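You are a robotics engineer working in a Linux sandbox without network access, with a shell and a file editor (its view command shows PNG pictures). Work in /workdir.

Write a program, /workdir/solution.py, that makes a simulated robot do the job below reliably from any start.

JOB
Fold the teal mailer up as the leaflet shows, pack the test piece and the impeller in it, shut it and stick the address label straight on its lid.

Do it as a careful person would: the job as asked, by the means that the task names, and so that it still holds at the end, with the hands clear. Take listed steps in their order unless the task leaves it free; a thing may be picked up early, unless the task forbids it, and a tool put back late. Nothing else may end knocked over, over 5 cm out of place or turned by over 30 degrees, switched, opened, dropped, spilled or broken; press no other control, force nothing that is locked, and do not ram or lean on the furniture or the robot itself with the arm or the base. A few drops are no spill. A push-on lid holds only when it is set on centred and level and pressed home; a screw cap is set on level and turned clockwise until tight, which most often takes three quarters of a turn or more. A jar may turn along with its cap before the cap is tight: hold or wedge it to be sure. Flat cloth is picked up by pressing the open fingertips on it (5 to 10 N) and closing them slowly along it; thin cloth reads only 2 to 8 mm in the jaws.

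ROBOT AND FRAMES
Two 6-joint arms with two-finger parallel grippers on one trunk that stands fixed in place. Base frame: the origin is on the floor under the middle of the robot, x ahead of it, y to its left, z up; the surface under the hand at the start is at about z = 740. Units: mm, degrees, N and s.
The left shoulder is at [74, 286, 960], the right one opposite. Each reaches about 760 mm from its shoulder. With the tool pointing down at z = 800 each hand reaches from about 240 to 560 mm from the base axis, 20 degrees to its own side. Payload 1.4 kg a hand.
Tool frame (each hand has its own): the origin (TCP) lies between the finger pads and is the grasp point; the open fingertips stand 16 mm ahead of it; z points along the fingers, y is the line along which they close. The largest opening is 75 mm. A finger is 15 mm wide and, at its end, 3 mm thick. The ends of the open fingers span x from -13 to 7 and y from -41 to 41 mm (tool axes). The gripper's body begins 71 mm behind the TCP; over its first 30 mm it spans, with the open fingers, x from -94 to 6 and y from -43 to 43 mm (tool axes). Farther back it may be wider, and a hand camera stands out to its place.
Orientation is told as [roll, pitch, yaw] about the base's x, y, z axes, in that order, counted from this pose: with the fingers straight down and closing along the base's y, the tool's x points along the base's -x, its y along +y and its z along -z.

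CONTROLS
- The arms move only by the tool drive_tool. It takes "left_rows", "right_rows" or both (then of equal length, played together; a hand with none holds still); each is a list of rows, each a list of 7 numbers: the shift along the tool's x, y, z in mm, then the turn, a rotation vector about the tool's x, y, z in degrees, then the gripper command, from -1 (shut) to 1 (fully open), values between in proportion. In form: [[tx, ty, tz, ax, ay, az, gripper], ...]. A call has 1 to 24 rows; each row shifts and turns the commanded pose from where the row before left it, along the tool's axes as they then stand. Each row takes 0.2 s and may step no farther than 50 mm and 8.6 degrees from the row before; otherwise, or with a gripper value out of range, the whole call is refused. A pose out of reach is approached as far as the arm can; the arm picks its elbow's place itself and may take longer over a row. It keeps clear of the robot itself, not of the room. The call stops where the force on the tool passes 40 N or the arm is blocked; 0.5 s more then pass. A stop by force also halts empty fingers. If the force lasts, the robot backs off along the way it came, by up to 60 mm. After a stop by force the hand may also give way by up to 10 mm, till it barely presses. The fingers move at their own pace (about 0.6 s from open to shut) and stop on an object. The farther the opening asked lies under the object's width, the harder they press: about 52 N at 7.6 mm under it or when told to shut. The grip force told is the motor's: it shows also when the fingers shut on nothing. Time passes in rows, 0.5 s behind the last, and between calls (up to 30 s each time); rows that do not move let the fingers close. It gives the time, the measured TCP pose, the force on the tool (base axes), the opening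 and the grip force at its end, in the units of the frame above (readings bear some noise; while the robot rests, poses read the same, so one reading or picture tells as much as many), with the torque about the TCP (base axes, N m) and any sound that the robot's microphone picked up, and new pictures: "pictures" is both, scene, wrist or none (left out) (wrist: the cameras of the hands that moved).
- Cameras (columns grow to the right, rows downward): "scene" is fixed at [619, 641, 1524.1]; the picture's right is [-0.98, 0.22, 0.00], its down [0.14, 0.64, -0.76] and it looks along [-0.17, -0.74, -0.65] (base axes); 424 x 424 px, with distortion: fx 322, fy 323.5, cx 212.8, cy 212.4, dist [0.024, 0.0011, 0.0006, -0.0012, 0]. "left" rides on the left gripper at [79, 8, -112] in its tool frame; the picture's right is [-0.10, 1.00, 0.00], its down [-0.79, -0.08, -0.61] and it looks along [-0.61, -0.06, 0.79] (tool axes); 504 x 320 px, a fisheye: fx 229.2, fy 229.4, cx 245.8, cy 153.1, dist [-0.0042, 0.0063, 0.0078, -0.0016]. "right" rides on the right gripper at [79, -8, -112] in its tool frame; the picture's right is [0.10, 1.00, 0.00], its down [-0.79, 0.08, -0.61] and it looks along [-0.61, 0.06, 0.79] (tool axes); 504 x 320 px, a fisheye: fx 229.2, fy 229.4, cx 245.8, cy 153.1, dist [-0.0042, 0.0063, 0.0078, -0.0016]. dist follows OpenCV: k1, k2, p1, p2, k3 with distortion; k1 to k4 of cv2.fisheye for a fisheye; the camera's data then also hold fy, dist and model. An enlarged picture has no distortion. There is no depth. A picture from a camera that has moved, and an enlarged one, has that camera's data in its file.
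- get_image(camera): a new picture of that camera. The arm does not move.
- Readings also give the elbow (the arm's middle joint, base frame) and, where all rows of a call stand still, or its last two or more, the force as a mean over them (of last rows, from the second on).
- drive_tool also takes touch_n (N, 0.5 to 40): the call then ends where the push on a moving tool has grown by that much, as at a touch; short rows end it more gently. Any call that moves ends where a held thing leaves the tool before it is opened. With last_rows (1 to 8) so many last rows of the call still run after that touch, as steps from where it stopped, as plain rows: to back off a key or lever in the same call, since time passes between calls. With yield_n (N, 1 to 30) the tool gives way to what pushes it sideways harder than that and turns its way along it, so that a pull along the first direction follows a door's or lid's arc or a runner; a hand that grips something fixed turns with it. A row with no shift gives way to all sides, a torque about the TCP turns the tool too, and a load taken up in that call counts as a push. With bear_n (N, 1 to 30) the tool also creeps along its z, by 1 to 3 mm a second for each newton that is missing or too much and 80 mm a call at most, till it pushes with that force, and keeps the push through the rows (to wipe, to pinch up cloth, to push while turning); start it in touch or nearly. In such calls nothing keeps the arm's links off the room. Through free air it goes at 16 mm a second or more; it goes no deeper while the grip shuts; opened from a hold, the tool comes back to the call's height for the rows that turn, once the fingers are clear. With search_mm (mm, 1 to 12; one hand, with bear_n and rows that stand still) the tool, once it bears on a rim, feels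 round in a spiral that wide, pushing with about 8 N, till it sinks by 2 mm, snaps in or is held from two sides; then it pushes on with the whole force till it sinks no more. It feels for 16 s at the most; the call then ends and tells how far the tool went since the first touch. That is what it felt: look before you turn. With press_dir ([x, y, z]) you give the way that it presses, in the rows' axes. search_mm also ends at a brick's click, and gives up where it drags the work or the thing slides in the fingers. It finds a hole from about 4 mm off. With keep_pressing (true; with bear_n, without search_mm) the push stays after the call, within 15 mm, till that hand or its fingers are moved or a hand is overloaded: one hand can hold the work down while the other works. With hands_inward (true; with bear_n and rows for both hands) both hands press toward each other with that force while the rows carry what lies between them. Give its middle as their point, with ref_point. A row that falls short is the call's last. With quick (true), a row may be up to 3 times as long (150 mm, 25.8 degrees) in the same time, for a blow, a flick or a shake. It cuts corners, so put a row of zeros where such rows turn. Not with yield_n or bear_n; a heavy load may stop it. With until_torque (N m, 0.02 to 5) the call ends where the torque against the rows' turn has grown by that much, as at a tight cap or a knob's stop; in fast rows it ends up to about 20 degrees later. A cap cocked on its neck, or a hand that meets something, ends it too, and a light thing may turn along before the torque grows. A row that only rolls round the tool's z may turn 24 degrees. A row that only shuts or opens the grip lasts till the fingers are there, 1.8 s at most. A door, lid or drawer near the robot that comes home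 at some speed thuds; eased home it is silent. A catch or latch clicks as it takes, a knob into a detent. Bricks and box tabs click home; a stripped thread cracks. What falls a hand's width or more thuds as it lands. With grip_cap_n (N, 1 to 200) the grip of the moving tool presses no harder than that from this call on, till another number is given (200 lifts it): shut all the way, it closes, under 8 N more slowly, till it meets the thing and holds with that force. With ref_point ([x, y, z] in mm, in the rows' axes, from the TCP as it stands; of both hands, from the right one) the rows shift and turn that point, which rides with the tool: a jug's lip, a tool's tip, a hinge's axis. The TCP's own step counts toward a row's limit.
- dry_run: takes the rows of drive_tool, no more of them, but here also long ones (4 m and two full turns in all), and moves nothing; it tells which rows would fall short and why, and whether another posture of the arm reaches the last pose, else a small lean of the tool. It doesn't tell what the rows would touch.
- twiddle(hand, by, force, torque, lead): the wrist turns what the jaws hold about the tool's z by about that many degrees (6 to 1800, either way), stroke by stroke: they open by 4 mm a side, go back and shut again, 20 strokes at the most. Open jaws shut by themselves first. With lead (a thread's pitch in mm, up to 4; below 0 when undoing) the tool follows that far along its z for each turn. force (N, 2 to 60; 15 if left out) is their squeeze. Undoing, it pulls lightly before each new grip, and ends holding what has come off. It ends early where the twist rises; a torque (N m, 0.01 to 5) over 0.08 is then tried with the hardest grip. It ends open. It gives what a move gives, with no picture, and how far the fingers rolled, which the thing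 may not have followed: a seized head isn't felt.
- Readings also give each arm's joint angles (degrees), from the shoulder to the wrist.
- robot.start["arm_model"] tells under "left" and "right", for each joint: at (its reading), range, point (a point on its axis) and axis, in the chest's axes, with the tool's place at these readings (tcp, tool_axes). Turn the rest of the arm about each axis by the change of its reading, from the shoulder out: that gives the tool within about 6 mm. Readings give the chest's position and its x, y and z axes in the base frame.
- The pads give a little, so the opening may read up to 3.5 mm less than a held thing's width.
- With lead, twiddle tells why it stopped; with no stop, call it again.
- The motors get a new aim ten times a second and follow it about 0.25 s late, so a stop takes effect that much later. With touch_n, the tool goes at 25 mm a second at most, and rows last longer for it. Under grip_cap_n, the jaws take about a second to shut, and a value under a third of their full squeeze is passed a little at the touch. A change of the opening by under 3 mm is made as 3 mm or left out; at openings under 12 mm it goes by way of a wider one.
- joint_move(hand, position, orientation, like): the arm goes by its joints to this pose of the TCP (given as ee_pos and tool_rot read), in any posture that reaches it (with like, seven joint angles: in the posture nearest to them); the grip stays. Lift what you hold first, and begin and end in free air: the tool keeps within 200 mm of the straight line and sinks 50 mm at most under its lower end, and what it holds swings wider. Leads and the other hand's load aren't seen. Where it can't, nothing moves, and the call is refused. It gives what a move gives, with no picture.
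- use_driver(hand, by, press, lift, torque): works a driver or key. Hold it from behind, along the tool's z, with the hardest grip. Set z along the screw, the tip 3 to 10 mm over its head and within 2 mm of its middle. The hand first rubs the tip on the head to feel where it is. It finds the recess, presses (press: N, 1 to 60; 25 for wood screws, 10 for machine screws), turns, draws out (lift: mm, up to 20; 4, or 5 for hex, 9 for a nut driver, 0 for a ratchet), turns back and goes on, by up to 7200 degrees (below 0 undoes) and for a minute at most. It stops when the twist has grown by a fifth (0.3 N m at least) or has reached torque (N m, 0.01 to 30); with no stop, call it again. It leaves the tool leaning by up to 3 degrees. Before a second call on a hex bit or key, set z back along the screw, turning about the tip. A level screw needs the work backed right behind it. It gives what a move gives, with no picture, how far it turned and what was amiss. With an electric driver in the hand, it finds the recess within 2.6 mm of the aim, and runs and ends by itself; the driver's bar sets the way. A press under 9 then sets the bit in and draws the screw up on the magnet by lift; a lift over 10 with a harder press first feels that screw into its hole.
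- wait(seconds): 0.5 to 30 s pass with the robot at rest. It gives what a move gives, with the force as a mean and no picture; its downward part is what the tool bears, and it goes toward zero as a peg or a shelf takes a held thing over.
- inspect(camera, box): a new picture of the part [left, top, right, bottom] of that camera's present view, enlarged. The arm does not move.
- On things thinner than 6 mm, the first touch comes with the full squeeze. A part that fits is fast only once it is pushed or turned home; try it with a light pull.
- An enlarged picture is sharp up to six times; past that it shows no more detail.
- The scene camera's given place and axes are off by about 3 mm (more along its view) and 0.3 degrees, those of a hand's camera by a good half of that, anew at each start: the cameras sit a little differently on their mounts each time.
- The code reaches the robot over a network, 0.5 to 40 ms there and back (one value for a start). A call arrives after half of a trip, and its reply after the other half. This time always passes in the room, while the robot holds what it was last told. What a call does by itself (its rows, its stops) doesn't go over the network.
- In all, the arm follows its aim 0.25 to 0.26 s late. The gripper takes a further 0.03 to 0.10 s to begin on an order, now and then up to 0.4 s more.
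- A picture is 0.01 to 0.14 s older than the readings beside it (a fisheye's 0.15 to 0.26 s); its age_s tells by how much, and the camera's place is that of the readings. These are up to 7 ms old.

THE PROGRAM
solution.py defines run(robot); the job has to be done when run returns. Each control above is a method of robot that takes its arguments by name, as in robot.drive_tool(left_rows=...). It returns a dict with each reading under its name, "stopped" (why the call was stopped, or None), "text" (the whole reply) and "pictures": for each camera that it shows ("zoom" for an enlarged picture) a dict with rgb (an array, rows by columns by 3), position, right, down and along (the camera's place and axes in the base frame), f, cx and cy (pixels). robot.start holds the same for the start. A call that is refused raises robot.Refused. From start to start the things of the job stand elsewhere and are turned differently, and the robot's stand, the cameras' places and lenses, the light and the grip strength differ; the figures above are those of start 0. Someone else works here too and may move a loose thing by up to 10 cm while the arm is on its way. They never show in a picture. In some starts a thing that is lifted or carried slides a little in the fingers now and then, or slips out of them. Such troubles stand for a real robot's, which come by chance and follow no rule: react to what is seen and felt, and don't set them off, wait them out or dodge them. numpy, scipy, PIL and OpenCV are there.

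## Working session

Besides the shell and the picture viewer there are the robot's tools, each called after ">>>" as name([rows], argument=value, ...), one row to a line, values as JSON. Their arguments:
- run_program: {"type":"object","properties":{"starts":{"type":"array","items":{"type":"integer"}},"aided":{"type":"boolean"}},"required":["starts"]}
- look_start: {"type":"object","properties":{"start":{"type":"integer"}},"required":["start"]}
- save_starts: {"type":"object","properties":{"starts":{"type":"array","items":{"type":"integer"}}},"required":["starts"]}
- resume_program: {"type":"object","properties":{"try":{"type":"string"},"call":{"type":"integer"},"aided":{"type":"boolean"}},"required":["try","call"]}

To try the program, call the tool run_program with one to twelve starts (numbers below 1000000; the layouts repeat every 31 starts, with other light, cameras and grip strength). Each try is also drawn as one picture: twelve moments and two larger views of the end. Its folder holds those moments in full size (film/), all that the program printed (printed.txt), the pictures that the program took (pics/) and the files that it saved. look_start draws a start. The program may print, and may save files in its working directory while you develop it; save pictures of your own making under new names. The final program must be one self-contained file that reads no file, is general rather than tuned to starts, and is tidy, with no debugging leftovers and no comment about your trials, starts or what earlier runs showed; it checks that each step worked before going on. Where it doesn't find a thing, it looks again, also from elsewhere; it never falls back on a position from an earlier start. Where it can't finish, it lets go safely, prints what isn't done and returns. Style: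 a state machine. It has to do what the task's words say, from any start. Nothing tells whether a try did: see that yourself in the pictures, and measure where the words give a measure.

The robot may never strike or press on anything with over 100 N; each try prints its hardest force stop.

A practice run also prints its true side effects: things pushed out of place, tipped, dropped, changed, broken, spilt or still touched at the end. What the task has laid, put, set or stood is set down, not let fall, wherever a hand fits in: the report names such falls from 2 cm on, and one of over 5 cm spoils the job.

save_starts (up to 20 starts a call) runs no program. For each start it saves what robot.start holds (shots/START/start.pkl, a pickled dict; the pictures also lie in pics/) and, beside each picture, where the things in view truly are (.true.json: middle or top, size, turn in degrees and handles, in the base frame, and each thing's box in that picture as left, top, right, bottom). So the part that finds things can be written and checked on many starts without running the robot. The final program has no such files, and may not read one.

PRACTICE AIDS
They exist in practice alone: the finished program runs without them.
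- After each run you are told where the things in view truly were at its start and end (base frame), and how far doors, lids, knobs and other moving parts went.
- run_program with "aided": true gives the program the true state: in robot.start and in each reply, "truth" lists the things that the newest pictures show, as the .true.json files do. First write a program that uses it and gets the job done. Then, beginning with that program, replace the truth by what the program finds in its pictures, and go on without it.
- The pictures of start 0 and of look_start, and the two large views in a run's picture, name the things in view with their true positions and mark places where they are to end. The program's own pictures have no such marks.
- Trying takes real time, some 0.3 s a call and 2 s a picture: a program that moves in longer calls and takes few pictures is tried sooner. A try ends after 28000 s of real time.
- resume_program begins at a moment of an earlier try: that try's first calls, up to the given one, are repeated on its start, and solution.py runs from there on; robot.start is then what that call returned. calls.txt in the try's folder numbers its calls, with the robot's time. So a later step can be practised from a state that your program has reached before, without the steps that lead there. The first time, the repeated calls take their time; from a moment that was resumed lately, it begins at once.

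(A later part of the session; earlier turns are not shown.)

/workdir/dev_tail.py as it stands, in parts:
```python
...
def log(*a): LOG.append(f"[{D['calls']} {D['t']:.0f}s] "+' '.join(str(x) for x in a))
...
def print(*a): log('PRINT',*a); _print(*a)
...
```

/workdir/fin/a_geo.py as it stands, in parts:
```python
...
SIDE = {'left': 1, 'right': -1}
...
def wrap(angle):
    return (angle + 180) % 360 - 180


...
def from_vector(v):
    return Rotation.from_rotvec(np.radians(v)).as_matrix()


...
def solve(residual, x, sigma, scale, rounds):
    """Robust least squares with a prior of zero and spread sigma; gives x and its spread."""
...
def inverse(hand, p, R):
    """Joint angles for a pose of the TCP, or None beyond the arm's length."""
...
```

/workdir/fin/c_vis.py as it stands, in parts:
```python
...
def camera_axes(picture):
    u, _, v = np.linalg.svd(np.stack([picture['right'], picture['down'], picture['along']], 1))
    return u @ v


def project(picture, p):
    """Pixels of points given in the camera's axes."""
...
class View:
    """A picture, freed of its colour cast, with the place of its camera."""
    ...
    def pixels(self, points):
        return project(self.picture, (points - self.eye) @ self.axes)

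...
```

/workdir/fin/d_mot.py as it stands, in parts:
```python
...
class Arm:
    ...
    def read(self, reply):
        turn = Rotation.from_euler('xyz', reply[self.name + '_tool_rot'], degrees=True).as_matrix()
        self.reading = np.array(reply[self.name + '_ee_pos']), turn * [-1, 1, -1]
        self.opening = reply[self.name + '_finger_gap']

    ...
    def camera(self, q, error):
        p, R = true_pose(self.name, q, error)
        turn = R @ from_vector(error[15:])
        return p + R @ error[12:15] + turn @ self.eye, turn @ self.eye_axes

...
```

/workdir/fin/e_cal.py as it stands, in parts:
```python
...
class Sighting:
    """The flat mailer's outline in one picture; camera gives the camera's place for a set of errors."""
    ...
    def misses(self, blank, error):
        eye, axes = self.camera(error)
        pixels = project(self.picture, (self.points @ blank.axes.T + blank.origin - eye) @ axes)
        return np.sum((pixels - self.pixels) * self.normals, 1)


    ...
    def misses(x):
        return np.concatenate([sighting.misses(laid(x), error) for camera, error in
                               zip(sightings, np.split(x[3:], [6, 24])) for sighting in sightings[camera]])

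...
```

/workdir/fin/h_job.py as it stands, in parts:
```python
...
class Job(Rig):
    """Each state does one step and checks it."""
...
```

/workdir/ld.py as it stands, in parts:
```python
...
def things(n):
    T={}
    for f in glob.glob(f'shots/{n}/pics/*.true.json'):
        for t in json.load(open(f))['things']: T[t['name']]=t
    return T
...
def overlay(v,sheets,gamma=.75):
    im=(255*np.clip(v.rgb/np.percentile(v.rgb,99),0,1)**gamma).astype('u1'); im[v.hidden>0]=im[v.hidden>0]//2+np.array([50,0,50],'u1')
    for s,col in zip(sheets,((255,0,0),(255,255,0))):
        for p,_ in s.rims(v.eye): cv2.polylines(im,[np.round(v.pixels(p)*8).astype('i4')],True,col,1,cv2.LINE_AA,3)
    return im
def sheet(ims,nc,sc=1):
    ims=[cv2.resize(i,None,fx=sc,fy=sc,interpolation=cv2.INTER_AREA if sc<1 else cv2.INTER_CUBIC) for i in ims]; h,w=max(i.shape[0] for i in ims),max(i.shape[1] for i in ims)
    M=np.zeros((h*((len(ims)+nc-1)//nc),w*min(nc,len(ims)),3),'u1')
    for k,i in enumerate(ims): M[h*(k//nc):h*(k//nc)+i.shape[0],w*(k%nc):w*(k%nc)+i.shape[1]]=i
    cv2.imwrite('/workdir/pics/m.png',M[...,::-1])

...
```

>>> run_program(starts=[0,3,4,6,9,11], aided=true)

```text
start 0: the program ran to its end; ended at 168 s after 121 calls; force stops 0; side effects: none; picture: runs/060_start0/film.png
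truly, at the start (base frame, mm): teal mailer middle [487.0, -158.0, 741.0], turned 99.0 degrees; test piece middle [434.0, 111.0, 749.0], turned 162.0 degrees; teal mailer inside top [483.0, -158.0, 743.0], turned 99.0 degrees; impeller middle [428.0, 209.0, 749.0], turned -119.0 degrees; address label middle [477.0, -477.0, 815.0], turned -125.0 degrees; teal mailer lid middle [315.0, -185.0, 741.0], turned to -0.0 degrees (shut 90.0, open 0.0); teal mailer back wall middle [400.0, -172.0, 741.0], turned to -0.0 degrees (shut 90.0, open 0.0); teal mailer left lid wing middle [331.0, -289.0, 741.0], turned to 0.0 degrees (shut 90.0, open 0.0); teal mailer tuck flap middle [233.0, -198.0, 741.0], turned to -0.0 degrees (shut 90.0, open 0.0); teal mailer left back ear middle [420.0, -285.0, 741.0], turned to 0.0 degrees (shut 90.0, open 0.0); teal mailer right lid wing middle [298.0, -81.0, 741.0], turned to 0.0 degrees (shut 90.0, open 0.0); teal mailer right back ear middle [384.0, -58.0, 741.0], turned to 0.0 degrees (shut 90.0, open 0.0); teal mailer left outer wall middle [507.0, -281.0, 741.0], turned to -0.0 degrees (shut 90.0, open 0.0); teal mailer right inner wall middle [457.0, 34.0, 741.0], turned to 0.0 degrees (shut 90.0, open 0.0); teal mailer right wall top middle [462.0, 0.0, 741.0], turned to 0.0 degrees (shut 90.0, open 0.0); teal mailer right outer wall middle [468.0, -34.0, 741.0], turned to -0.0 degrees (shut 90.0, open 0.0)
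truly, at the end (base frame, mm): teal mailer middle [487.0, -158.0, 741.0], turned 99.0 degrees; test piece middle [434.0, 111.0, 749.0], turned 162.0 degrees; teal mailer inside top [483.0, -158.0, 743.0], turned 99.0 degrees; impeller middle [428.0, 209.0, 749.0], turned -119.0 degrees; address label middle [477.0, -477.0, 815.0], turned -125.0 degrees; teal mailer left lid wing middle [331.0, -289.0, 741.0], turned to 0.0 degrees (shut 90.0, open 0.0); teal mailer left back ear middle [420.0, -285.0, 741.0], turned to 0.0 degrees (shut 90.0, open 0.0); label feeder middle [508.0, -499.0, 777.0], turned -125.0 degrees; teal mailer left inner wall middle [518.0, -350.0, 741.0], turned to 0.0 degrees (shut 90.0, open 0.0); teal mailer lid middle [315.0, -185.0, 741.0], turned to -0.0 degrees (shut 90.0, open 0.0); teal mailer left wall top middle [512.0, -316.0, 741.0], turned to 0.0 degrees (shut 90.0, open 0.0); teal mailer tuck flap middle [233.0, -198.0, 741.0], turned to -0.0 degrees (shut 90.0, open 0.0); teal mailer left outer wall middle [507.0, -281.0, 741.0], turned to -0.0 degrees (shut 90.0, open 0.0); teal mailer back wall middle [400.0, -172.0, 741.0], turned to -0.0 degrees (shut 90.0, open 0.0); teal mailer left front ear middle [591.0, -258.0, 741.0], turned to -0.0 degrees (shut 90.0, open 0.0); teal mailer right lid wing middle [298.0, -81.0, 741.0], turned to 0.0 degrees (shut 90.0, open 0.0)
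truly, parts that move: teal mailer lid turns from 90 (shut) to 0 (open) degrees: -0 at the start, -0 to -0 on the way, -0 at the end; teal mailer back wall turns from 90 (shut) to 0 (open) degrees: -0 at the start, -0 to -0 on the way, -0 at the end; teal mailer left lid wing turns from 90 (shut) to 0 (open) degrees: 0 at the start, 0 to 0 on the way, 0 at the end; teal mailer tuck flap turns from 90 (shut) to 0 (open) degrees: -0 at the start, -0 to -0 on the way, -0 at the end; teal mailer left back ear turns from 90 (shut) to 0 (open) degrees: 0 at the start, 0 to 0 on the way, 0 at the end; teal mailer right lid wing turns from 90 (shut) to 0 (open) degrees: 0 at the start, 0 to 0 on the way, 0 at the end; teal mailer right back ear turns from 90 (shut) to 0 (open) degrees: 0 at the start, 0 to 0 on the way, 0 at the end; teal mailer left outer wall turns from 90 (shut) to 0 (open) degrees: -0 at the start, -0 to -0 on the way, -0 at the end

start 3: the program ran to its end; ended at 163 s after 120 calls; force stops 0; side effects: none; picture: runs/060_start3/film.png
truly, at the start (base frame, mm): teal mailer middle [544.0, -1.0, 741.0], turned 51.0 degrees; test piece middle [538.0, 310.0, 749.0], turned 69.0 degrees; teal mailer inside top [541.0, 1.0, 743.0], turned 51.0 degrees; impeller middle [651.0, 234.0, 749.0], turned 14.0 degrees; address label middle [353.0, -389.0, 815.0], turned -91.0 degrees; teal mailer left inner wall middle [422.0, -152.0, 741.0], turned to 0.0 degrees (shut 90.0, open 0.0); teal mailer left wall top middle [444.0, -126.0, 741.0], turned to 0.0 degrees (shut 90.0, open 0.0); teal mailer left back ear middle [404.0, -36.0, 741.0], turned to 0.0 degrees (shut 90.0, open 0.0); teal mailer left outer wall middle [465.0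, -98.0, 741.0], turned to -0.0 degrees (shut 90.0, open 0.0); teal mailer left lid wing middle [342.0, 27.0, 741.0], turned to 0.0 degrees (shut 90.0, open 0.0); teal mailer left front ear middle [539.0, -145.0, 741.0], turned to -0.0 degrees (shut 90.0, open 0.0); label feeder middle [391.0, -389.0, 777.0], turned -91.0 degrees; teal mailer back wall middle [476.0, 54.0, 741.0], turned to -0.0 degrees (shut 90.0, open 0.0); teal mailer lid middle [409.0, 108.0, 741.0], turned to -0.0 degrees (shut 90.0, open 0.0); teal mailer tuck flap middle [344.0, 161.0, 741.0], turned to -0.0 degrees (shut 90.0, open 0.0); teal mailer front wall middle [612.0, -57.0, 741.0], turned to 0.0 degrees (shut 90.0, open 0.0)
truly, at the end (base frame, mm): teal mailer middle [544.0, -1.0, 741.0], turned 51.0 degrees; test piece middle [538.0, 310.0, 749.0], turned 69.0 degrees; teal mailer inside top [541.0, 1.0, 743.0], turned 51.0 degrees; impeller middle [651.0, 234.0, 749.0], turned 14.0 degrees; address label middle [353.0, -389.0, 815.0], turned -91.0 degrees; label feeder middle [391.0, -389.0, 777.0], turned -91.0 degrees; teal mailer tuck flap middle [344.0, 161.0, 741.0], turned to -0.0 degrees (shut 90.0, open 0.0); teal mailer right lid wing middle [475.0, 191.0, 741.0], turned to 0.0 degrees (shut 90.0, open 0.0); teal mailer left inner wall middle [422.0, -152.0, 741.0], turned to 0.0 degrees (shut 90.0, open 0.0); teal mailer lid middle [409.0, 108.0, 741.0], turned to -0.0 degrees (shut 90.0, open 0.0); teal mailer left wall top middle [444.0, -126.0, 741.0], turned to 0.0 degrees (shut 90.0, open 0.0); teal mailer left outer wall middle [465.0, -98.0, 741.0], turned to -0.0 degrees (shut 90.0, open 0.0); teal mailer left front ear middle [539.0, -145.0, 741.0], turned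 to -0.0 degrees (shut 90.0, open 0.0); teal mailer right back ear middle [549.0, 143.0, 741.0], turned to 0.0 degrees (shut 90.0, open 0.0); teal mailer left lid wing middle [342.0, 27.0, 741.0], turned to 0.0 degrees (shut 90.0, open 0.0); teal mailer back wall middle [476.0, 54.0, 741.0], turned to -0.0 degrees (shut 90.0, open 0.0)
truly, parts that move: teal mailer left inner wall turns from 90 (shut) to 0 (open) degrees: 0 at the start, 0 to 0 on the way, 0 at the end; teal mailer left wall top turns from 90 (shut) to 0 (open) degrees: 0 at the start, 0 to 0 on the way, 0 at the end; teal mailer left back ear turns from 90 (shut) to 0 (open) degrees: 0 at the start, 0 to 0 on the way, 0 at the end; teal mailer left outer wall turns from 90 (shut) to 0 (open) degrees: -0 at the start, -0 to -0 on the way, -0 at the end; teal mailer left lid wing turns from 90 (shut) to 0 (open) degrees: 0 at the start, 0 to 0 on the way, 0 at the end; teal mailer left front ear turns from 90 (shut) to 0 (open) degrees: -0 at the start, -0 to -0 on the way, -0 at the end; teal mailer back wall turns from 90 (shut) to 0 (open) degrees: -0 at the start, -0 to -0 on the way, -0 at the end; teal mailer lid turns from 90 (shut) to 0 (open) degrees: -0 at the start, -0 to -0 on the way, -0 at the end

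start 4: the program ran to its end; ended at 168 s after 120 calls; force stops 0; side effects: none; picture: runs/060_start4/film.png
truly, at the start (base frame, mm): teal mailer middle [378.0, -60.0, 741.0], turned -115.0 degrees; test piece middle [211.0, 80.0, 749.0], turned -151.0 degrees; teal mailer inside top [382.0, -62.0, 743.0], turned -115.0 degrees; impeller middle [397.0, 356.0, 749.0], turned 45.0 degrees; address label middle [232.0, -335.0, 815.0], turned -112.0 degrees; teal mailer left front ear middle [349.0, 81.0, 741.0], turned to -0.0 degrees (shut 90.0, open 0.0); teal mailer front wall middle [299.0, -23.0, 741.0], turned to 0.0 degrees (shut 90.0, open 0.0); teal mailer left outer wall middle [432.0, 53.0, 741.0], turned to -0.0 degrees (shut 90.0, open 0.0); teal mailer left wall top middle [447.0, 84.0, 741.0], turned to 0.0 degrees (shut 90.0, open 0.0); teal mailer left inner wall middle [462.0, 115.0, 741.0], turned to 0.0 degrees (shut 90.0, open 0.0); teal mailer right outer wall middle [325.0, -173.0, 741.0], turned to -0.0 degrees (shut 90.0, open 0.0); teal mailer right wall top middle [310.0, -205.0, 741.0], turned to 0.0 degrees (shut 90.0, open 0.0); teal mailer right front ear middle [251.0, -127.0, 741.0], turned to -0.0 degrees (shut 90.0, open 0.0); teal mailer right inner wall middle [295.0, -236.0, 741.0], turned to 0.0 degrees (shut 90.0, open 0.0); teal mailer right back ear middle [407.0, -201.0, 741.0], turned to 0.0 degrees (shut 90.0, open 0.0); label feeder middle [267.0, -349.0, 777.0], turned -112.0 degrees
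truly, at the end (base frame, mm): teal mailer middle [378.0, -60.0, 741.0], turned -115.0 degrees; test piece middle [211.0, 80.0, 749.0], turned -151.0 degrees; teal mailer inside top [382.0, -62.0, 743.0], turned -115.0 degrees; impeller middle [397.0, 356.0, 749.0], turned 45.0 degrees; address label middle [232.0, -335.0, 815.0], turned -112.0 degrees; label feeder middle [267.0, -349.0, 777.0], turned -112.0 degrees; teal mailer right inner wall middle [295.0, -236.0, 741.0], turned to 0.0 degrees (shut 90.0, open 0.0); teal mailer right wall top middle [310.0, -205.0, 741.0], turned to 0.0 degrees (shut 90.0, open 0.0); teal mailer right back ear middle [407.0, -201.0, 741.0], turned to 0.0 degrees (shut 90.0, open 0.0); teal mailer right outer wall middle [325.0, -173.0, 741.0], turned to -0.0 degrees (shut 90.0, open 0.0); teal mailer right lid wing middle [491.0, -230.0, 741.0], turned to 0.0 degrees (shut 90.0, open 0.0); teal mailer right front ear middle [251.0, -127.0, 741.0], turned to -0.0 degrees (shut 90.0, open 0.0); teal mailer left inner wall middle [462.0, 115.0, 741.0], turned to 0.0 degrees (shut 90.0, open 0.0); teal mailer left front ear middle [349.0, 81.0, 741.0], turned to -0.0 degrees (shut 90.0, open 0.0); teal mailer back wall middle [458.0, -98.0, 741.0], turned to -0.0 degrees (shut 90.0, open 0.0); teal mailer left wall top middle [447.0, 84.0, 741.0], turned to 0.0 degrees (shut 90.0, open 0.0)
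truly, parts that move: teal mailer left front ear turns from 90 (shut) to 0 (open) degrees: -0 at the start, -0 to -0 on the way, -0 at the end; teal mailer front wall turns from 90 (shut) to 0 (open) degrees: 0 at the start, 0 to 0 on the way, 0 at the end; teal mailer left outer wall turns from 90 (shut) to 0 (open) degrees: -0 at the start, -0 to -0 on the way, -0 at the end; teal mailer left wall top turns from 90 (shut) to 0 (open) degrees: 0 at the start, 0 to 0 on the way, 0 at the end; teal mailer left inner wall turns from 90 (shut) to 0 (open) degrees: 0 at the start, 0 to 0 on the way, 0 at the end; teal mailer right outer wall turns from 90 (shut) to 0 (open) degrees: -0 at the start, -0 to -0 on the way, -0 at the end; teal mailer right wall top turns from 90 (shut) to 0 (open) degrees: 0 at the start, 0 to 0 on the way, 0 at the end; teal mailer right front ear turns from 90 (shut) to 0 (open) degrees: -0 at the start, -0 to -0 on the way, -0 at the end

start 6: the program ran to its end; ended at 170 s after 121 calls; force stops 0; side effects: none; picture: runs/060_start6/film.png
truly, at the start (base frame, mm): teal mailer middle [414.0, 79.0, 741.0], turned -43.0 degrees; test piece middle [307.0, 343.0, 749.0], turned 15.0 degrees; teal mailer inside top [416.0, 82.0, 743.0], turned -43.0 degrees; impeller middle [420.0, 390.0, 749.0], turned 79.0 degrees; address label middle [406.0, -194.0, 815.0], turned -106.0 degrees; teal mailer left inner wall middle [271.0, 210.0, 741.0], turned to 0.0 degrees (shut 90.0, open 0.0); label feeder middle [442.0, -204.0, 777.0], turned -106.0 degrees; teal mailer left wall top middle [296.0, 187.0, 741.0], turned to -0.0 degrees (shut 90.0, open 0.0); teal mailer left outer wall middle [321.0, 163.0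, 741.0], turned to -0.0 degrees (shut 90.0, open 0.0); teal mailer left back ear middle [387.0, 220.0, 741.0], turned to 0.0 degrees (shut 90.0, open 0.0); teal mailer left lid wing middle [454.0, 279.0, 741.0], turned to 0.0 degrees (shut 90.0, open 0.0); teal mailer left front ear middle [270.0, 93.0, 741.0], turned to -0.0 degrees (shut 90.0, open 0.0); teal mailer back wall middle [473.0, 144.0, 741.0], turned to -0.0 degrees (shut 90.0, open 0.0); teal mailer lid middle [532.0, 207.0, 741.0], turned to -0.0 degrees (shut 90.0, open 0.0); teal mailer front wall middle [354.0, 14.0, 741.0], turned to 0.0 degrees (shut 90.0, open 0.0); teal mailer right front ear middle [440.0, -63.0, 741.0], turned to -0.0 degrees (shut 90.0, open 0.0)
truly, at the end (base frame, mm): teal mailer middle [414.0, 79.0, 741.0], turned -43.0 degrees; test piece middle [307.0, 343.0, 749.0], turned 15.0 degrees; teal mailer inside top [416.0, 82.0, 743.0], turned -43.0 degrees; impeller middle [420.0, 390.0, 749.0], turned 79.0 degrees; address label middle [406.0, -194.0, 815.0], turned -106.0 degrees; teal mailer left lid wing middle [454.0, 279.0, 741.0], turned to 0.0 degrees (shut 90.0, open 0.0); teal mailer left back ear middle [387.0, 220.0, 741.0], turned to 0.0 degrees (shut 90.0, open 0.0); teal mailer left inner wall middle [271.0, 210.0, 741.0], turned to 0.0 degrees (shut 90.0, open 0.0); label feeder middle [442.0, -204.0, 777.0], turned -106.0 degrees; teal mailer left wall top middle [296.0, 187.0, 741.0], turned to -0.0 degrees (shut 90.0, open 0.0); teal mailer left outer wall middle [321.0, 163.0, 741.0], turned to -0.0 degrees (shut 90.0, open 0.0); teal mailer lid middle [532.0, 207.0, 741.0], turned to -0.0 degrees (shut 90.0, open 0.0); teal mailer back wall middle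 [473.0, 144.0, 741.0], turned to -0.0 degrees (shut 90.0, open 0.0); teal mailer tuck flap middle [587.0, 268.0, 741.0], turned to -0.0 degrees (shut 90.0, open 0.0); teal mailer left front ear middle [270.0, 93.0, 741.0], turned to -0.0 degrees (shut 90.0, open 0.0); teal mailer right front ear middle [440.0, -63.0, 741.0], turned to -0.0 degrees (shut 90.0, open 0.0)
truly, parts that move: teal mailer left inner wall turns from 90 (shut) to 0 (open) degrees: 0 at the start, 0 to 0 on the way, 0 at the end; teal mailer left wall top turns from 90 (shut) to 0 (open) degrees: -0 at the start, -0 to -0 on the way, -0 at the end; teal mailer left outer wall turns from 90 (shut) to 0 (open) degrees: -0 at the start, -0 to -0 on the way, -0 at the end; teal mailer left back ear turns from 90 (shut) to 0 (open) degrees: 0 at the start, 0 to 0 on the way, 0 at the end; teal mailer left lid wing turns from 90 (shut) to 0 (open) degrees: 0 at the start, 0 to 0 on the way, 0 at the end; teal mailer left front ear turns from 90 (shut) to 0 (open) degrees: -0 at the start, -0 to -0 on the way, -0 at the end; teal mailer back wall turns from 90 (shut) to 0 (open) degrees: -0 at the start, -0 to -0 on the way, -0 at the end; teal mailer lid turns from 90 (shut) to 0 (open) degrees: -0 at the start, -0 to -0 on the way, -0 at the end

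start 9: the program ran to its end; ended at 173 s after 120 calls; force stops 0; side effects: none; picture: runs/060_start9/film.png
truly, at the start (base frame, mm): teal mailer middle [485.0, -149.0, 741.0], turned 20.0 degrees; test piece middle [357.0, 188.0, 749.0], turned -155.0 degrees; teal mailer inside top [484.0, -146.0, 743.0], turned 20.0 degrees; impeller middle [377.0, 332.0, 749.0], turned -85.0 degrees; address label middle [248.0, -429.0, 815.0], turned -93.0 degrees; teal mailer left inner wall middle [303.0, -216.0, 741.0], turned to 0.0 degrees (shut 90.0, open 0.0); teal mailer left wall top middle [335.0, -204.0, 741.0], turned to 0.0 degrees (shut 90.0, open 0.0); teal mailer left outer wall middle [368.0, -192.0, 741.0], turned to -0.0 degrees (shut 90.0, open 0.0); teal mailer left lid wing middle [327.0, -21.0, 741.0], turned to 0.0 degrees (shut 90.0, open 0.0); teal mailer left front ear middle [407.0, -270.0, 741.0], turned to -0.0 degrees (shut 90.0, open 0.0); teal mailer tuck flap middle [398.0, 92.0, 741.0], turned to -0.0 degrees (shut 90.0, open 0.0); teal mailer left back ear middle [348.0, -107.0, 741.0], turned to 0.0 degrees (shut 90.0, open 0.0); teal mailer lid middle [426.0, 15.0, 741.0], turned to -0.0 degrees (shut 90.0, open 0.0); label feeder middle [286.0, -431.0, 777.0], turned -93.0 degrees; teal mailer front wall middle [515.0, -232.0, 741.0], turned to 0.0 degrees (shut 90.0, open 0.0); teal mailer back wall middle [455.0, -66.0, 741.0], turned to -0.0 degrees (shut 90.0, open 0.0)
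truly, at the end (base frame, mm): teal mailer middle [485.0, -149.0, 741.0], turned 20.0 degrees; test piece middle [357.0, 188.0, 749.0], turned -155.0 degrees; teal mailer inside top [484.0, -146.0, 743.0], turned 20.0 degrees; impeller middle [377.0, 332.0, 749.0], turned -85.0 degrees; address label middle [248.0, -429.0, 815.0], turned -93.0 degrees; label feeder middle [286.0, -431.0, 777.0], turned -93.0 degrees; teal mailer left front ear middle [407.0, -270.0, 741.0], turned to -0.0 degrees (shut 90.0, open 0.0); teal mailer left inner wall middle [303.0, -216.0, 741.0], turned to 0.0 degrees (shut 90.0, open 0.0); teal mailer left wall top middle [335.0, -204.0, 741.0], turned to 0.0 degrees (shut 90.0, open 0.0); teal mailer left outer wall middle [368.0, -192.0, 741.0], turned to -0.0 degrees (shut 90.0, open 0.0); teal mailer front wall middle [515.0, -232.0, 741.0], turned to 0.0 degrees (shut 90.0, open 0.0); teal mailer left back ear middle [348.0, -107.0, 741.0], turned to 0.0 degrees (shut 90.0, open 0.0); teal mailer tuck flap middle [398.0, 92.0, 741.0], turned to -0.0 degrees (shut 90.0, open 0.0); teal mailer back wall middle [455.0, -66.0, 741.0], turned to -0.0 degrees (shut 90.0, open 0.0); teal mailer right front ear middle [623.0, -192.0, 741.0], turned to -0.0 degrees (shut 90.0, open 0.0); teal mailer left lid wing middle [327.0, -21.0, 741.0], turned to 0.0 degrees (shut 90.0, open 0.0)
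truly, parts that move: teal mailer left inner wall turns from 90 (shut) to 0 (open) degrees: 0 at the start, 0 to 0 on the way, 0 at the end; teal mailer left wall top turns from 90 (shut) to 0 (open) degrees: 0 at the start, 0 to 0 on the way, 0 at the end; teal mailer left outer wall turns from 90 (shut) to 0 (open) degrees: -0 at the start, -0 to -0 on the way, -0 at the end; teal mailer left lid wing turns from 90 (shut) to 0 (open) degrees: 0 at the start, 0 to 0 on the way, 0 at the end; teal mailer left front ear turns from 90 (shut) to 0 (open) degrees: -0 at the start, -0 to -0 on the way, -0 at the end; teal mailer tuck flap turns from 90 (shut) to 0 (open) degrees: -0 at the start, -0 to -0 on the way, -0 at the end; teal mailer left back ear turns from 90 (shut) to 0 (open) degrees: 0 at the start, 0 to 0 on the way, 0 at the end; teal mailer lid turns from 90 (shut) to 0 (open) degrees: -0 at the start, -0 to -0 on the way, -0 at the end

start 11: the program ran to its end; ended at 175 s after 120 calls; force stops 0; side effects: none; picture: runs/060_start11/film.png
truly, at the start (base frame, mm): teal mailer middle [487.0, 111.0, 741.0], turned -74.0 degrees; test piece middle [302.0, 181.0, 749.0], turned 76.0 degrees; teal mailer inside top [491.0, 112.0, 743.0], turned -74.0 degrees; impeller middle [450.0, 425.0, 749.0], turned 102.0 degrees; address label middle [437.0, -255.0, 815.0], turned -125.0 degrees; teal mailer left front ear middle [373.0, 199.0, 741.0], turned to -0.0 degrees (shut 90.0, open 0.0); teal mailer left wall top middle [444.0, 265.0, 741.0], turned to 0.0 degrees (shut 90.0, open 0.0); teal mailer left inner wall middle [435.0, 298.0, 741.0], turned to 0.0 degrees (shut 90.0, open 0.0); teal mailer left outer wall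 middle [454.0, 232.0, 741.0], turned to -0.0 degrees (shut 90.0, open 0.0); teal mailer right front ear middle [435.0, -23.0, 741.0], turned to -0.0 degrees (shut 90.0, open 0.0); teal mailer front wall middle [403.0, 88.0, 741.0], turned to 0.0 degrees (shut 90.0, open 0.0); teal mailer left back ear middle [540.0, 245.0, 741.0], turned to 0.0 degrees (shut 90.0, open 0.0); teal mailer right outer wall middle [521.0, -9.0, 741.0], turned to -0.0 degrees (shut 90.0, open 0.0); teal mailer right wall top middle [530.0, -43.0, 741.0], turned to 0.0 degrees (shut 90.0, open 0.0); teal mailer right inner wall middle [539.0, -76.0, 741.0], turned to 0.0 degrees (shut 90.0, open 0.0); label feeder middle [468.0, -277.0, 777.0], turned -125.0 degrees
truly, at the end (base frame, mm): teal mailer middle [487.0, 111.0, 741.0], turned -74.0 degrees; test piece middle [302.0, 181.0, 749.0], turned 76.0 degrees; teal mailer inside top [491.0, 112.0, 743.0], turned -74.0 degrees; impeller middle [450.0, 425.0, 749.0], turned 102.0 degrees; address label middle [437.0, -255.0, 815.0], turned -125.0 degrees; label feeder middle [468.0, -277.0, 777.0], turned -125.0 degrees; teal mailer left inner wall middle [435.0, 298.0, 741.0], turned to 0.0 degrees (shut 90.0, open 0.0); teal mailer left wall top middle [444.0, 265.0, 741.0], turned to 0.0 degrees (shut 90.0, open 0.0); teal mailer left front ear middle [373.0, 199.0, 741.0], turned to -0.0 degrees (shut 90.0, open 0.0); teal mailer left outer wall middle [454.0, 232.0, 741.0], turned to -0.0 degrees (shut 90.0, open 0.0); teal mailer left back ear middle [540.0, 245.0, 741.0], turned to 0.0 degrees (shut 90.0, open 0.0); teal mailer front wall middle [403.0, 88.0, 741.0], turned to 0.0 degrees (shut 90.0, open 0.0); teal mailer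 left lid wing middle [627.0, 259.0, 741.0], turned to 0.0 degrees (shut 90.0, open 0.0); teal mailer back wall middle [572.0, 135.0, 741.0], turned to -0.0 degrees (shut 90.0, open 0.0)
truly, parts that move: teal mailer left front ear turns from 90 (shut) to 0 (open) degrees: -0 at the start, -0 to -0 on the way, -0 at the end; teal mailer left wall top turns from 90 (shut) to 0 (open) degrees: 0 at the start, 0 to 0 on the way, 0 at the end; teal mailer left inner wall turns from 90 (shut) to 0 (open) degrees: 0 at the start, 0 to 0 on the way, 0 at the end; teal mailer left outer wall turns from 90 (shut) to 0 (open) degrees: -0 at the start, -0 to -0 on the way, -0 at the end; teal mailer right front ear turns from 90 (shut) to 0 (open) degrees: -0 at the start, -0 to -0 on the way, -0 at the end; teal mailer front wall turns from 90 (shut) to 0 (open) degrees: 0 at the start, 0 to 0 on the way, 0 at the end; teal mailer left back ear turns from 90 (shut) to 0 (open) degrees: 0 at the start, 0 to 0 on the way, 0 at the end; teal mailer right outer wall turns from 90 (shut) to 0 (open) degrees: -0 at the start, -0 to -0 on the way, -0 at the end
```

```bash
cd /workdir && cat >> ld.py <<'E'
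def shots(run):
    S=pickle.load(open(glob.glob(f'/workdir/runs/{run}*')[0]+'/shots.pkl','rb'))
    return S
def sview(s):
    v=View({**s['pic'],'rgb':cv2.imdecode(s['pic']['rgb'],-1)},s['eye'],s['axes']); v.hidden=cv2.imdecode(s['hidden'],-1); return v
def marks(run,key):
    import types; m=types.ModuleType('devsol'); m.__dict__.update(globals()); sys.modules['devsol']=m
    d=pickle.loads(pickle.load(open(glob.glob(f'/workdir/runs/{run}*')[0]+'/marks.pkl','rb'))[key])[2]; j=Job.__new__(Job); j.__dict__.update(d); return j
E
for n in 0 3 4 6 9 11; do cat runs/060_start$n/log.txt | grep -v == ; done; cat > /tmp/v5.py <<'E'
exec(open('/workdir/ld.py').read())
np.set_printoptions(precision=1)
ims=[]
for n in (0,3,4,6,9,11):
    j=marks(f'060_start{n}','collect'); T=things(n)['teal mailer']; m=j.mailer
    print(n,'blank err %.1f %.1f %.1f'%(m['x']-T['centre'][0],m['y']-T['centre'][1],wrap(m['yaw']-T['yaw'])),j.scene_error); 
    for h in SIDE: print('  ',j.arms[h].error)
    S=[s for s in shots(f'060_start{n}') if s['state']=='collect']
    for i in (0,4,6):
        ims.append(overlay(sview(S[i]),[m]))
sheet(ims[:12],3,.9)
E
python3 /tmp/v5.py
```

```text
[86 99s]    end cpu 35 box 487,-158,99 tilt 0 err 0.3,-5.8,-0.1 
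[121 168s]    end cpu 8 box 487,-158,99 tilt 0 err 0.3,-5.8,-0.1 
[85 99s]    end cpu 32 box 544,-1,51 tilt 0 err -1.4,3.8,0.1 
[120 163s]    end cpu 7 box 544,-1,51 tilt 0 err -1.4,3.8,0.1 
[85 94s]    end cpu 36 box 378,-60,-115 tilt 0 err -0.8,-2.6,-0.3 
[120 168s]    end cpu 7 box 378,-60,-115 tilt 0 err -0.8,-2.6,-0.3 
[86 102s]    end cpu 35 box 414,79,-43 tilt 0 err -0.2,-3.4,0.2 
[121 170s]    end cpu 7 box 414,79,-43 tilt 0 err -0.2,-3.4,0.2 
[85 105s]    end cpu 34 box 485,-149,20 tilt 0 err 4.6,-3.5,0.0 
[120 173s]    end cpu 7 box 485,-149,20 tilt 0 err 4.6,-3.5,0.0 
[85 102s]    end cpu 35 box 487,111,-74 tilt 0 err 2.9,-0.4,-0.4 
[120 175s]    end cpu 7 box 487,111,-74 tilt 0 err 2.9,-0.4,-0.4 
0 blank err 0.3 -5.8 -0.1 [ 0.4  2.2  1.   0.1 -0.1 -0. ]
   [-0.2  0.7 -0.3 -0.9 -2.4  3.  -3.1  3.   1.1  0.6 -0.7  0.1 -1.2 -0.7 -1.6  0.  -0.3 -0. ]
   [-0.4  0.6 -0.  -1.1 -1.9 -2.3 -4.  -6.6 -1.5 -0.5 -0.9 -0.2  0.6  1.8 -3.9 -0.2 -0.3 -0. ]
3 blank err -1.4 3.8 0.1 [-1.  -4.4  2.9  0.1 -0.  -0. ]
   [-0.3  0.9 -0.1  2.7 -0.4  1.2  7.3  4.1 -0.2  0.2 -0.7  0.2 -0.7 -0.5 -1.8 -0.1 -0.3 -0. ]
   [-0.1  0.6  0.2  1.7  0.1 -0.2  5.3  2.6 -0.3 -0.3 -0.5 -0.1  0.5  0.2 -3.7 -0.  -0.2 -0. ]
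4 blank err -0.8 -2.6 -0.3 [-0.6  4.9  1.8  0.1 -0.1  0.1]
   [  0.1   1.3  -0.2  -3.2   2.2   1.8 -14.2  -4.6   3.6   0.   -0.7  -0.1   0.2  -0.4  -3.4  -0.1  -0.2  -0. ]
   [-0.4  0.8  0.4  4.7 -1.9 -2.1 21.  -3.5 -4.9 -0.3 -1.1 -0.3  1.7  1.7 -5.3 -0.2 -0.2 -0. ]
6 blank err -0.2 -3.4 0.2 [-0.5  0.9  2.7 -0.  -0.1 -0.1]
   [-0.1  0.8 -0.4  0.9 -1.7 -0.6  2.6  1.8 -1.5  0.4 -0.9  0.1  1.8  0.8 -1.9 -0.1 -0.  -0. ]
   [ 0.1  0.8 -0.1  0.7  1.5  2.3  2.7 -3.  -0.7 -0.3 -0.8  0.1  1.1  2.7 -4.6 -0.2 -0.2 -0. ]
9 blank err 4.6 -3.5 0.0 [-0.6 -0.1  3.1 -0.1 -0.2  0. ]
   [-0.2  0.6  0.   0.2 -0.8 -1.5  4.6 -2.5  0.7  0.6 -0.7  0.1  0.4  0.1 -4.2 -0.2 -0.2  0. ]
   [-0.2  0.9 -0.5 -0.8 -0.2 -6.7 -1.1  3.1  0.6 -0.3 -0.6 -0.2  3.8  0.4 -5.4 -0.2  0.1 -0. ]
11 blank err 2.9 -0.4 -0.4 [-0.4  4.8  3.6 -0.  -0.   0.2]
   [ 0.   1.  -0.5 -0.5  0.   0.3 -1.8  1.  -1.4  0.  -0.9 -0.   3.2 -0.2  0.1  0.   0.1 -0. ]
   [-0.3  1.  -0.  -0.3 -2.1  5.   3.1 -8.6  3.  -0.4 -0.6 -0.2 -1.2  1.5 -2.2 -0.2 -0.3  0. ]
```

View /workdir/pics/m.png

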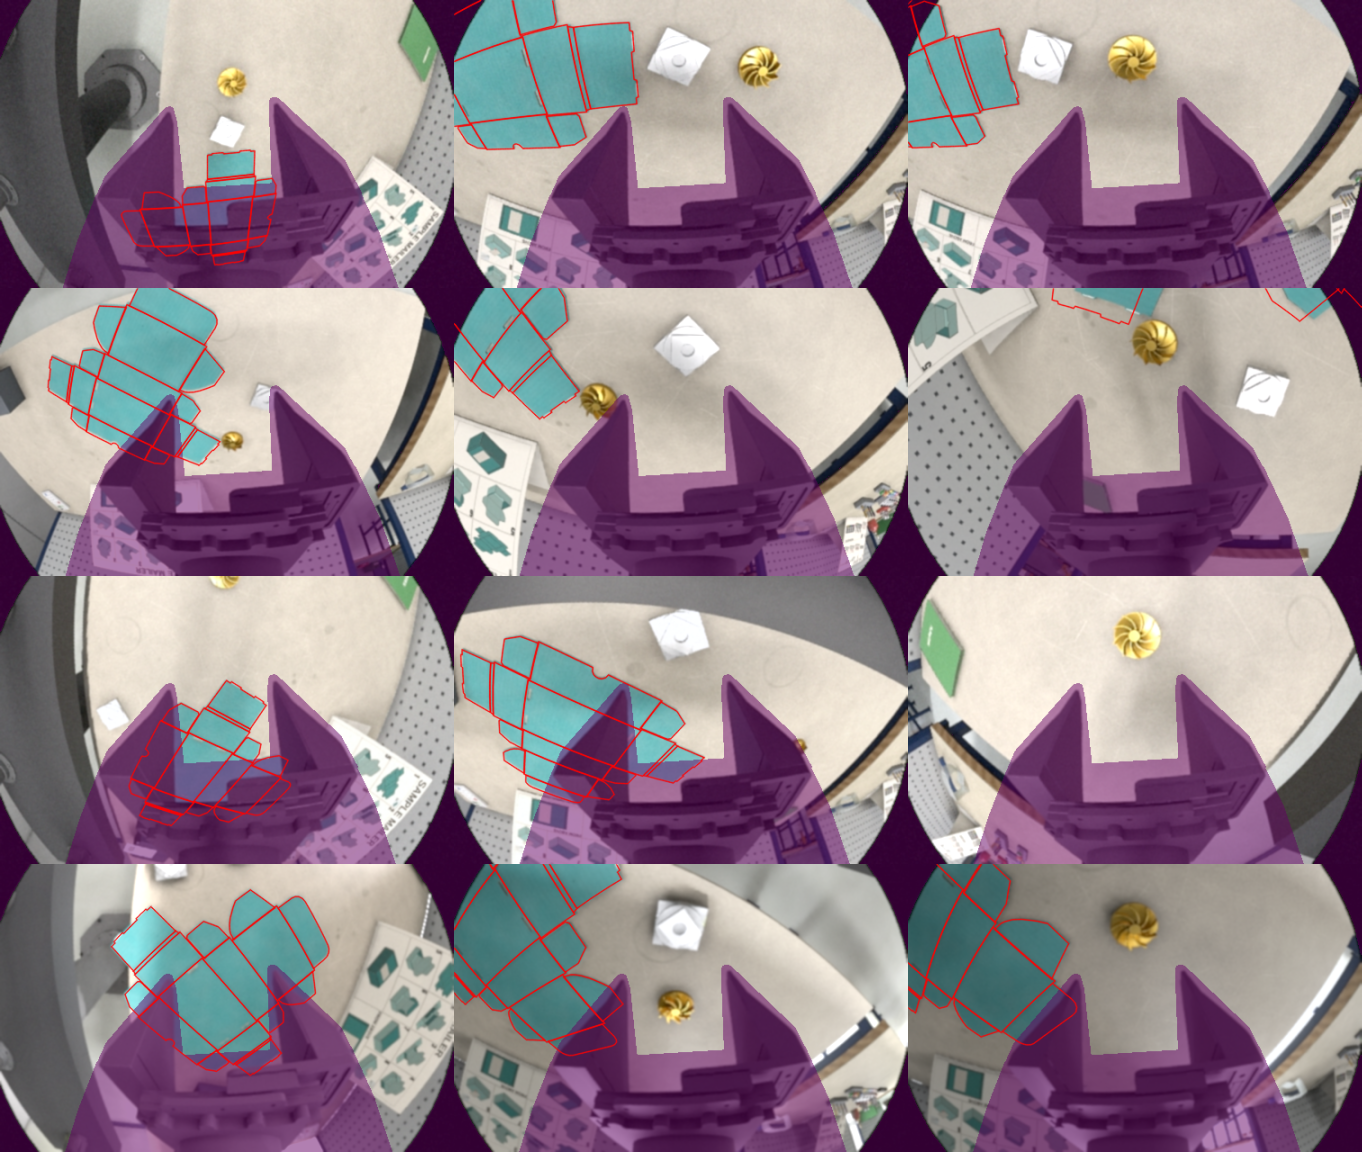

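```bash
cd /workdir && cat > /tmp/v6.py <<'E'
exec(open('/workdir/ld.py').read())
ims=[]
S=[s for s in shots('060_start3') if s['state']=='collect']
for s in S[:7]: print(s['q']['left'],s['call'])
for n in (0,4,6,9):
    j=marks(f'060_start{n}','collect'); S=shots(f'060_start{n}')
    for h in SIDE:
        a=j.arms[h]; P=[s for s in S if s['name']==h]; im=np.percentile([cv2.imdecode(s['pic']['rgb'],-1) for s in P],70,axis=0).astype('u1'); pic=P[0]['pic']
        z=5; box=(170,95,330,150); im=cv2.resize(im[box[1]:box[3],box[0]:box[2]],None,fx=z,fy=z,interpolation=cv2.INTER_CUBIC); g=P[0]['gap'][h]/2
        for e,col in ((np.zeros(18),(0,255,0)),(a.error,(255,0,0))):
            turn=from_vector(e[15:]); eye=e[12:15]+turn@a.eye; ax=turn@a.eye_axes
            for s in (1,-1):
                pts=np.array([(7,g,-30),(7,g,16),(7,g+3,16),(-5,g+3,16),(-5,g,16),(7,g,16)])*[1,s,1]
                px=(project(pic,(pts-eye)@ax)-box[:2]+.5)*z-.5; cv2.polylines(im,[np.round(px*8).astype('i4')],False,col,1,cv2.LINE_AA,3)
        ims.append(im)
sheet(ims,2,.85)
E
python3 /tmp/v6.py
```

```text
[ 9.8 23.9 72.7 80.5 89.9  7.9] 88
[14.8 14.6 96.5 70.9 90.6 -6.9] 91
[ 1.8 31.2 72.8 63.1 90.8  0.4] 94
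[  2.4  56.4  47.9  68.1  87.7 -29. ] 97
[-1.5 60.5 40.6 72.2 92.7 26.5] 100
[-12.   76.6  25.8  61.7  57.   64.8] 103
[-0.7 57.1 52.8 49.1 84.9 73.4] 106
```

View /workdir/pics/m.png

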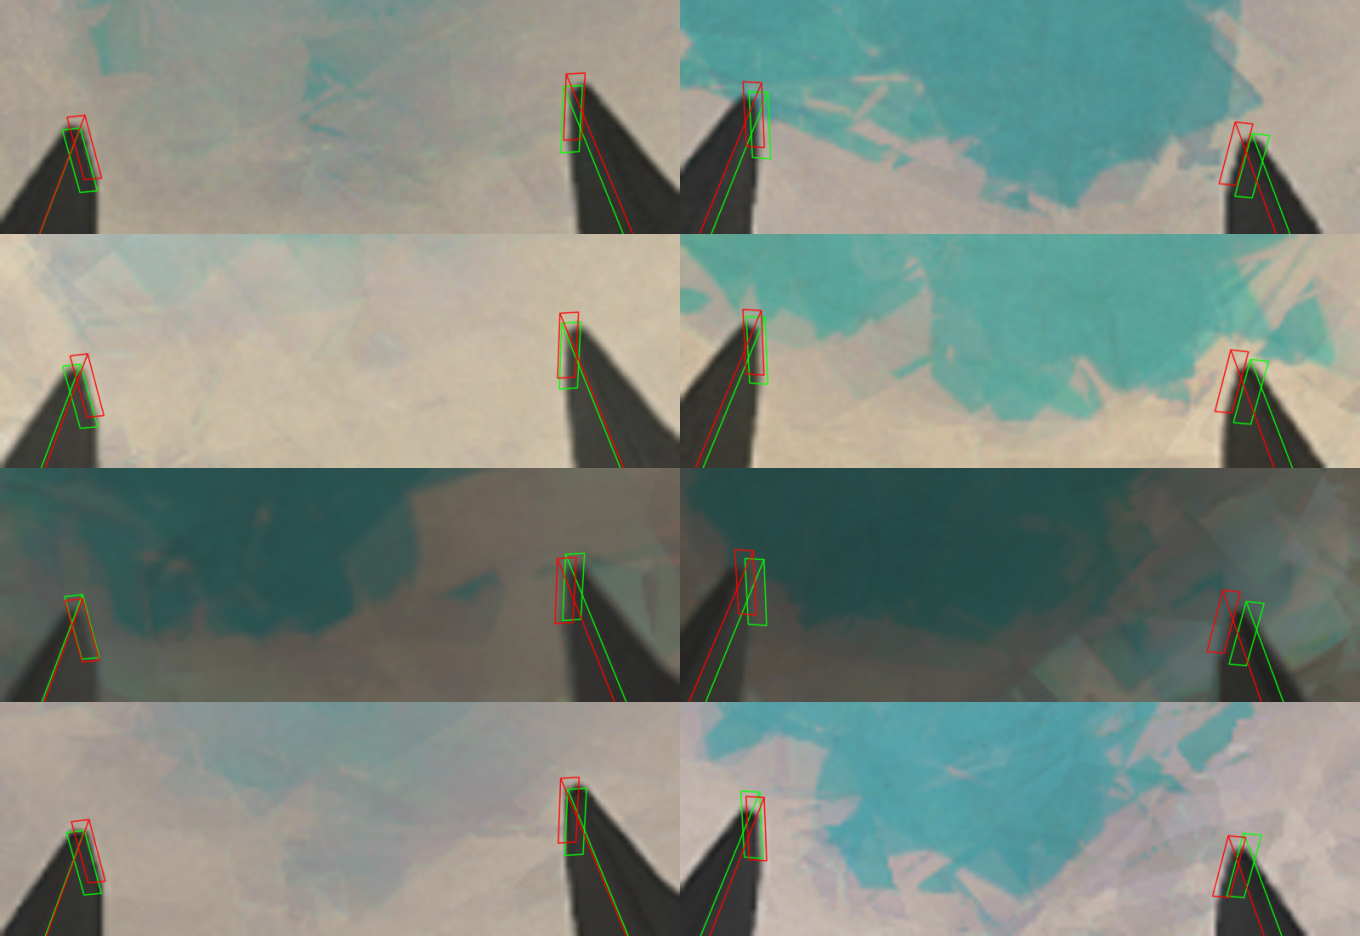

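```bash
cd /workdir && cat > /tmp/v7.py <<'E'
exec(open('/workdir/ld.py').read())
out={}
for n in (0,3,4,6,9,11):
    j=marks(f'060_start{n}','collect'); S=shots(f'060_start{n}'); m=j.mailer; out[n]=[]
    for i,s in enumerate(S):
        h=s['name']
        if h=='scene': continue
        a=j.arms[h]; v=sview(s); q=s['q'][h]; v.eye,v.axes=a.camera(q,a.error)
        g=Sighting(v,m,None); 
        if len(g.points)<20: continue
        g.camera=functools.partial(a.camera,q); r=g.misses(m,a.error)
        out[n].append((h,q,s['state'],{k:v for k,v in g.picture.items() if k!='rgb'},g.points,g.pixels,g.normals,g.seen))
        if np.median(abs(r))>1.2: print(n,i,h,s['state'],q,len(r),'seen %.2f'%g.seen,'miss %.1f'%np.median(abs(r)))
pickle.dump(out,open('/tmp/sight.pkl','wb'))
E
python3 /tmp/v7.py; sed -n 100,110p runs/060_start3/calls.txt
```

```text
3 30 left collect [ 9.8 23.9 72.7 80.5 89.9  7.9] 225 seen 0.98 miss 1.7
3 35 left collect [-12.   76.6  25.8  61.7  57.   64.8] 45 seen 1.00 miss 3.6
3 36 left collect [-0.7 57.1 52.8 49.1 84.9 73.4] 37 seen 1.00 miss 16.9
3 37 right collect [-7.  19.4 78.4 80.3 89.9 -7.3] 224 seen 0.99 miss 1.3
3 39 right collect [-17.4  14.7  99.8  58.9  90.9  12.6] 122 seen 0.90 miss 1.5
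100 139.6 s get_image
101 142.3 s drive_tool
102 143.3 s wait
103 143.3 s get_image
104 145.2 s drive_tool
105 146.2 s wait
106 146.2 s get_image
107 149.1 s drive_tool
108 150.6 s drive_tool
109 151.6 s wait
110 151.6 s get_image
```

```bash
cd /workdir && cat > /tmp/v8.py <<'E'
exec(open('/workdir/ld.py').read())
j=marks('060_start3','collect'); S=shots('060_start3'); m=j.mailer
for i in (33,34,35,36,37,38): print(i,{k:(t['centre'],t['yaw']) for k,t in S[i]['truth'].items() if k in('teal mailer','impeller','test piece')},S[i]['pose']['left'][0],S[i]['pic']['position'],S[i]['pic']['age_s'])
ims=[]
for i in (35,36):
    v=sview(S[i]); im=overlay(v,[m])
    for k in('impeller','test piece'): cv2.circle(im,v.pixels(np.array(things(3)[k]['centre'])+[-1.4,3.8,0]).astype(int).tolist(),3,(255,0,0),-1)
    ims.append(im)
sheet(ims,2,1.2)
E
python3 /tmp/v8.py
```

```text
33 {'impeller': ([651.0, 234.0, 749.0], 14.0), 'teal mailer': ([544.0, -1.0, 741.0], 51.0), 'test piece': ([538.0, 310.0, 749.0], 69.0)} [540.4 301.2 858.3] [469.1 345.6 961.1] 0.209
34 {'impeller': ([651.0, 234.0, 749.0], 14.0), 'teal mailer': ([544.0, -1.0, 741.0], 51.0), 'test piece': ([538.0, 310.0, 749.0], 69.0)} [546.3 307.6 856.9] [465.4 266.2 959.9] 0.205
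35 {'impeller': ([651.0, 234.0, 749.0], 14.0), 'teal mailer': ([544.0, -1.0, 741.0], 51.0), 'test piece': ([538.0, 310.0, 749.0], 69.0)} [635.3 301.6 835.2] [562.6 285.  952.9] 0.183
36 {'impeller': ([651.0, 234.0, 749.0], 14.0), 'teal mailer': ([544.0, -1.0, 741.0], 51.0), 'test piece': ([538.0, 310.0, 749.0], 69.0)} [623.1 258.2 846.7] [556.7 185.  952.7] 0.206
37 {'impeller': ([651.0, 234.0, 749.0], 14.0), 'teal mailer': ([544.0, -1.0, 741.0], 51.0), 'test piece': ([538.0, 310.0, 749.0], 69.0)} [316.6 400.6 986.6] [ 296.9 -351.3 1103.3] 0.209
38 {'impeller': ([651.0, 234.0, 749.0], 14.0), 'teal mailer': ([544.0, -1.0, 741.0], 51.0), 'test piece': ([538.0, 310.0, 749.0], 69.0)} [316.4 400.6 986.5] [ 324.  -333.2 1080.3] 0.196
```

View /workdir/pics/m.png

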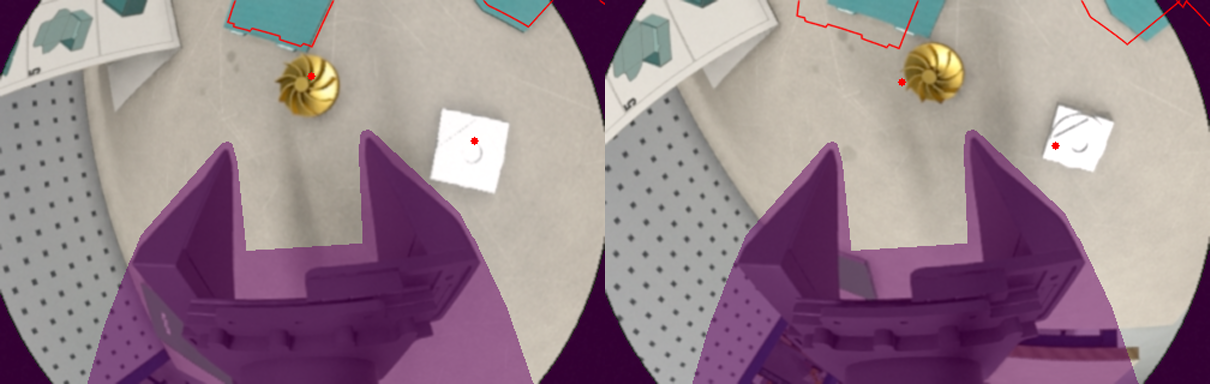

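```bash
cd /workdir && cat > /tmp/v9.py <<'E'
exec(open('/workdir/ld.py').read())
j=marks('060_start3','collect'); S=shots('060_start3'); m=j.mailer; a=j.arms['left']
for i in (33,34,35,36):
    pic=S[i]['pic']; R=camera_axes(pic)@a.eye_axes.T; p=pic['position']-R@a.eye; q=inverse('left',p,R); print(q,S[i]['q']['left']-q)
    v=sview(S[i]); T=things(3)
    g=Sighting(v,m,functools.partial(a.camera,q))
    x,_=solve(lambda x:g.misses(m,a.error+np.r_[x,np.zeros(12)]),np.zeros(6),[3]*6,3,8); print('   ',x,np.median(abs(g.misses(m,a.error+np.r_[x,np.zeros(12)]))))
E
python3 /tmp/v9.py; python3 - <<'E'
from PIL import Image
import glob
print(glob.glob('/workdir/runs/060_start3/film/*')); print(open('/workdir/runs/060_start3/log.txt').read())
E
```

```text
[  2.6  56.6  47.6  68.3  87.7 -29.1] [-0.2 -0.2  0.3 -0.2  0.   0. ]
    [-0.2  0.  -0.5  0.2  0.1  0.2] 0.15472620580016017
[-1.7 60.4 40.9 72.  92.8 26.5] [ 0.2  0.1 -0.3  0.2 -0.1 -0.1]
    [ 0.3 -0.1 -0.1  0.1 -0.   0.3] 0.2152428144340922
[-12.   75.9  27.5  60.7  57.   65. ] [ 0.1  0.7 -1.6  1.   0.  -0.2]
    [ 0.2  0.1  0.4  0.5 -0.3  0.1] 0.27775788834470544
[-0.6 57.1 52.8 48.9 85.  73.5] [-0.2  0.1 -0.1  0.1 -0.  -0.1]
    [-0.1 -0.9 -1.4 -1.3  0.1  0.1] 0.385724061308383
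['/workdir/runs/060_start3/film/11_163s.png', '/workdir/runs/060_start3/film/08_99s.png', '/workdir/runs/060_start3/film/05_56s.png', '/workdir/runs/060_start3/film/02_20s.png', '/workdir/runs/060_start3/film/04_43s.png', '/workdir/runs/060_start3/film/06_74s.png', '/workdir/runs/060_start3/film/03_31s.png', '/workdir/runs/060_start3/film/00_0s.png', '/workdir/runs/060_start3/film/09_132s.png', '/workdir/runs/060_start3/film/01_8s.png', '/workdir/runs/060_start3/film/10_149s.png', '/workdir/runs/060_start3/film/07_88s.png']
[0 0s] == calibrate
[85 99s]    end cpu 32 box 544,-1,51 tilt 0 err -1.4,3.8,0.1 
[85 99s] == collect
[120 163s]    end cpu 7 box 544,-1,51 tilt 0 err -1.4,3.8,0.1 
```

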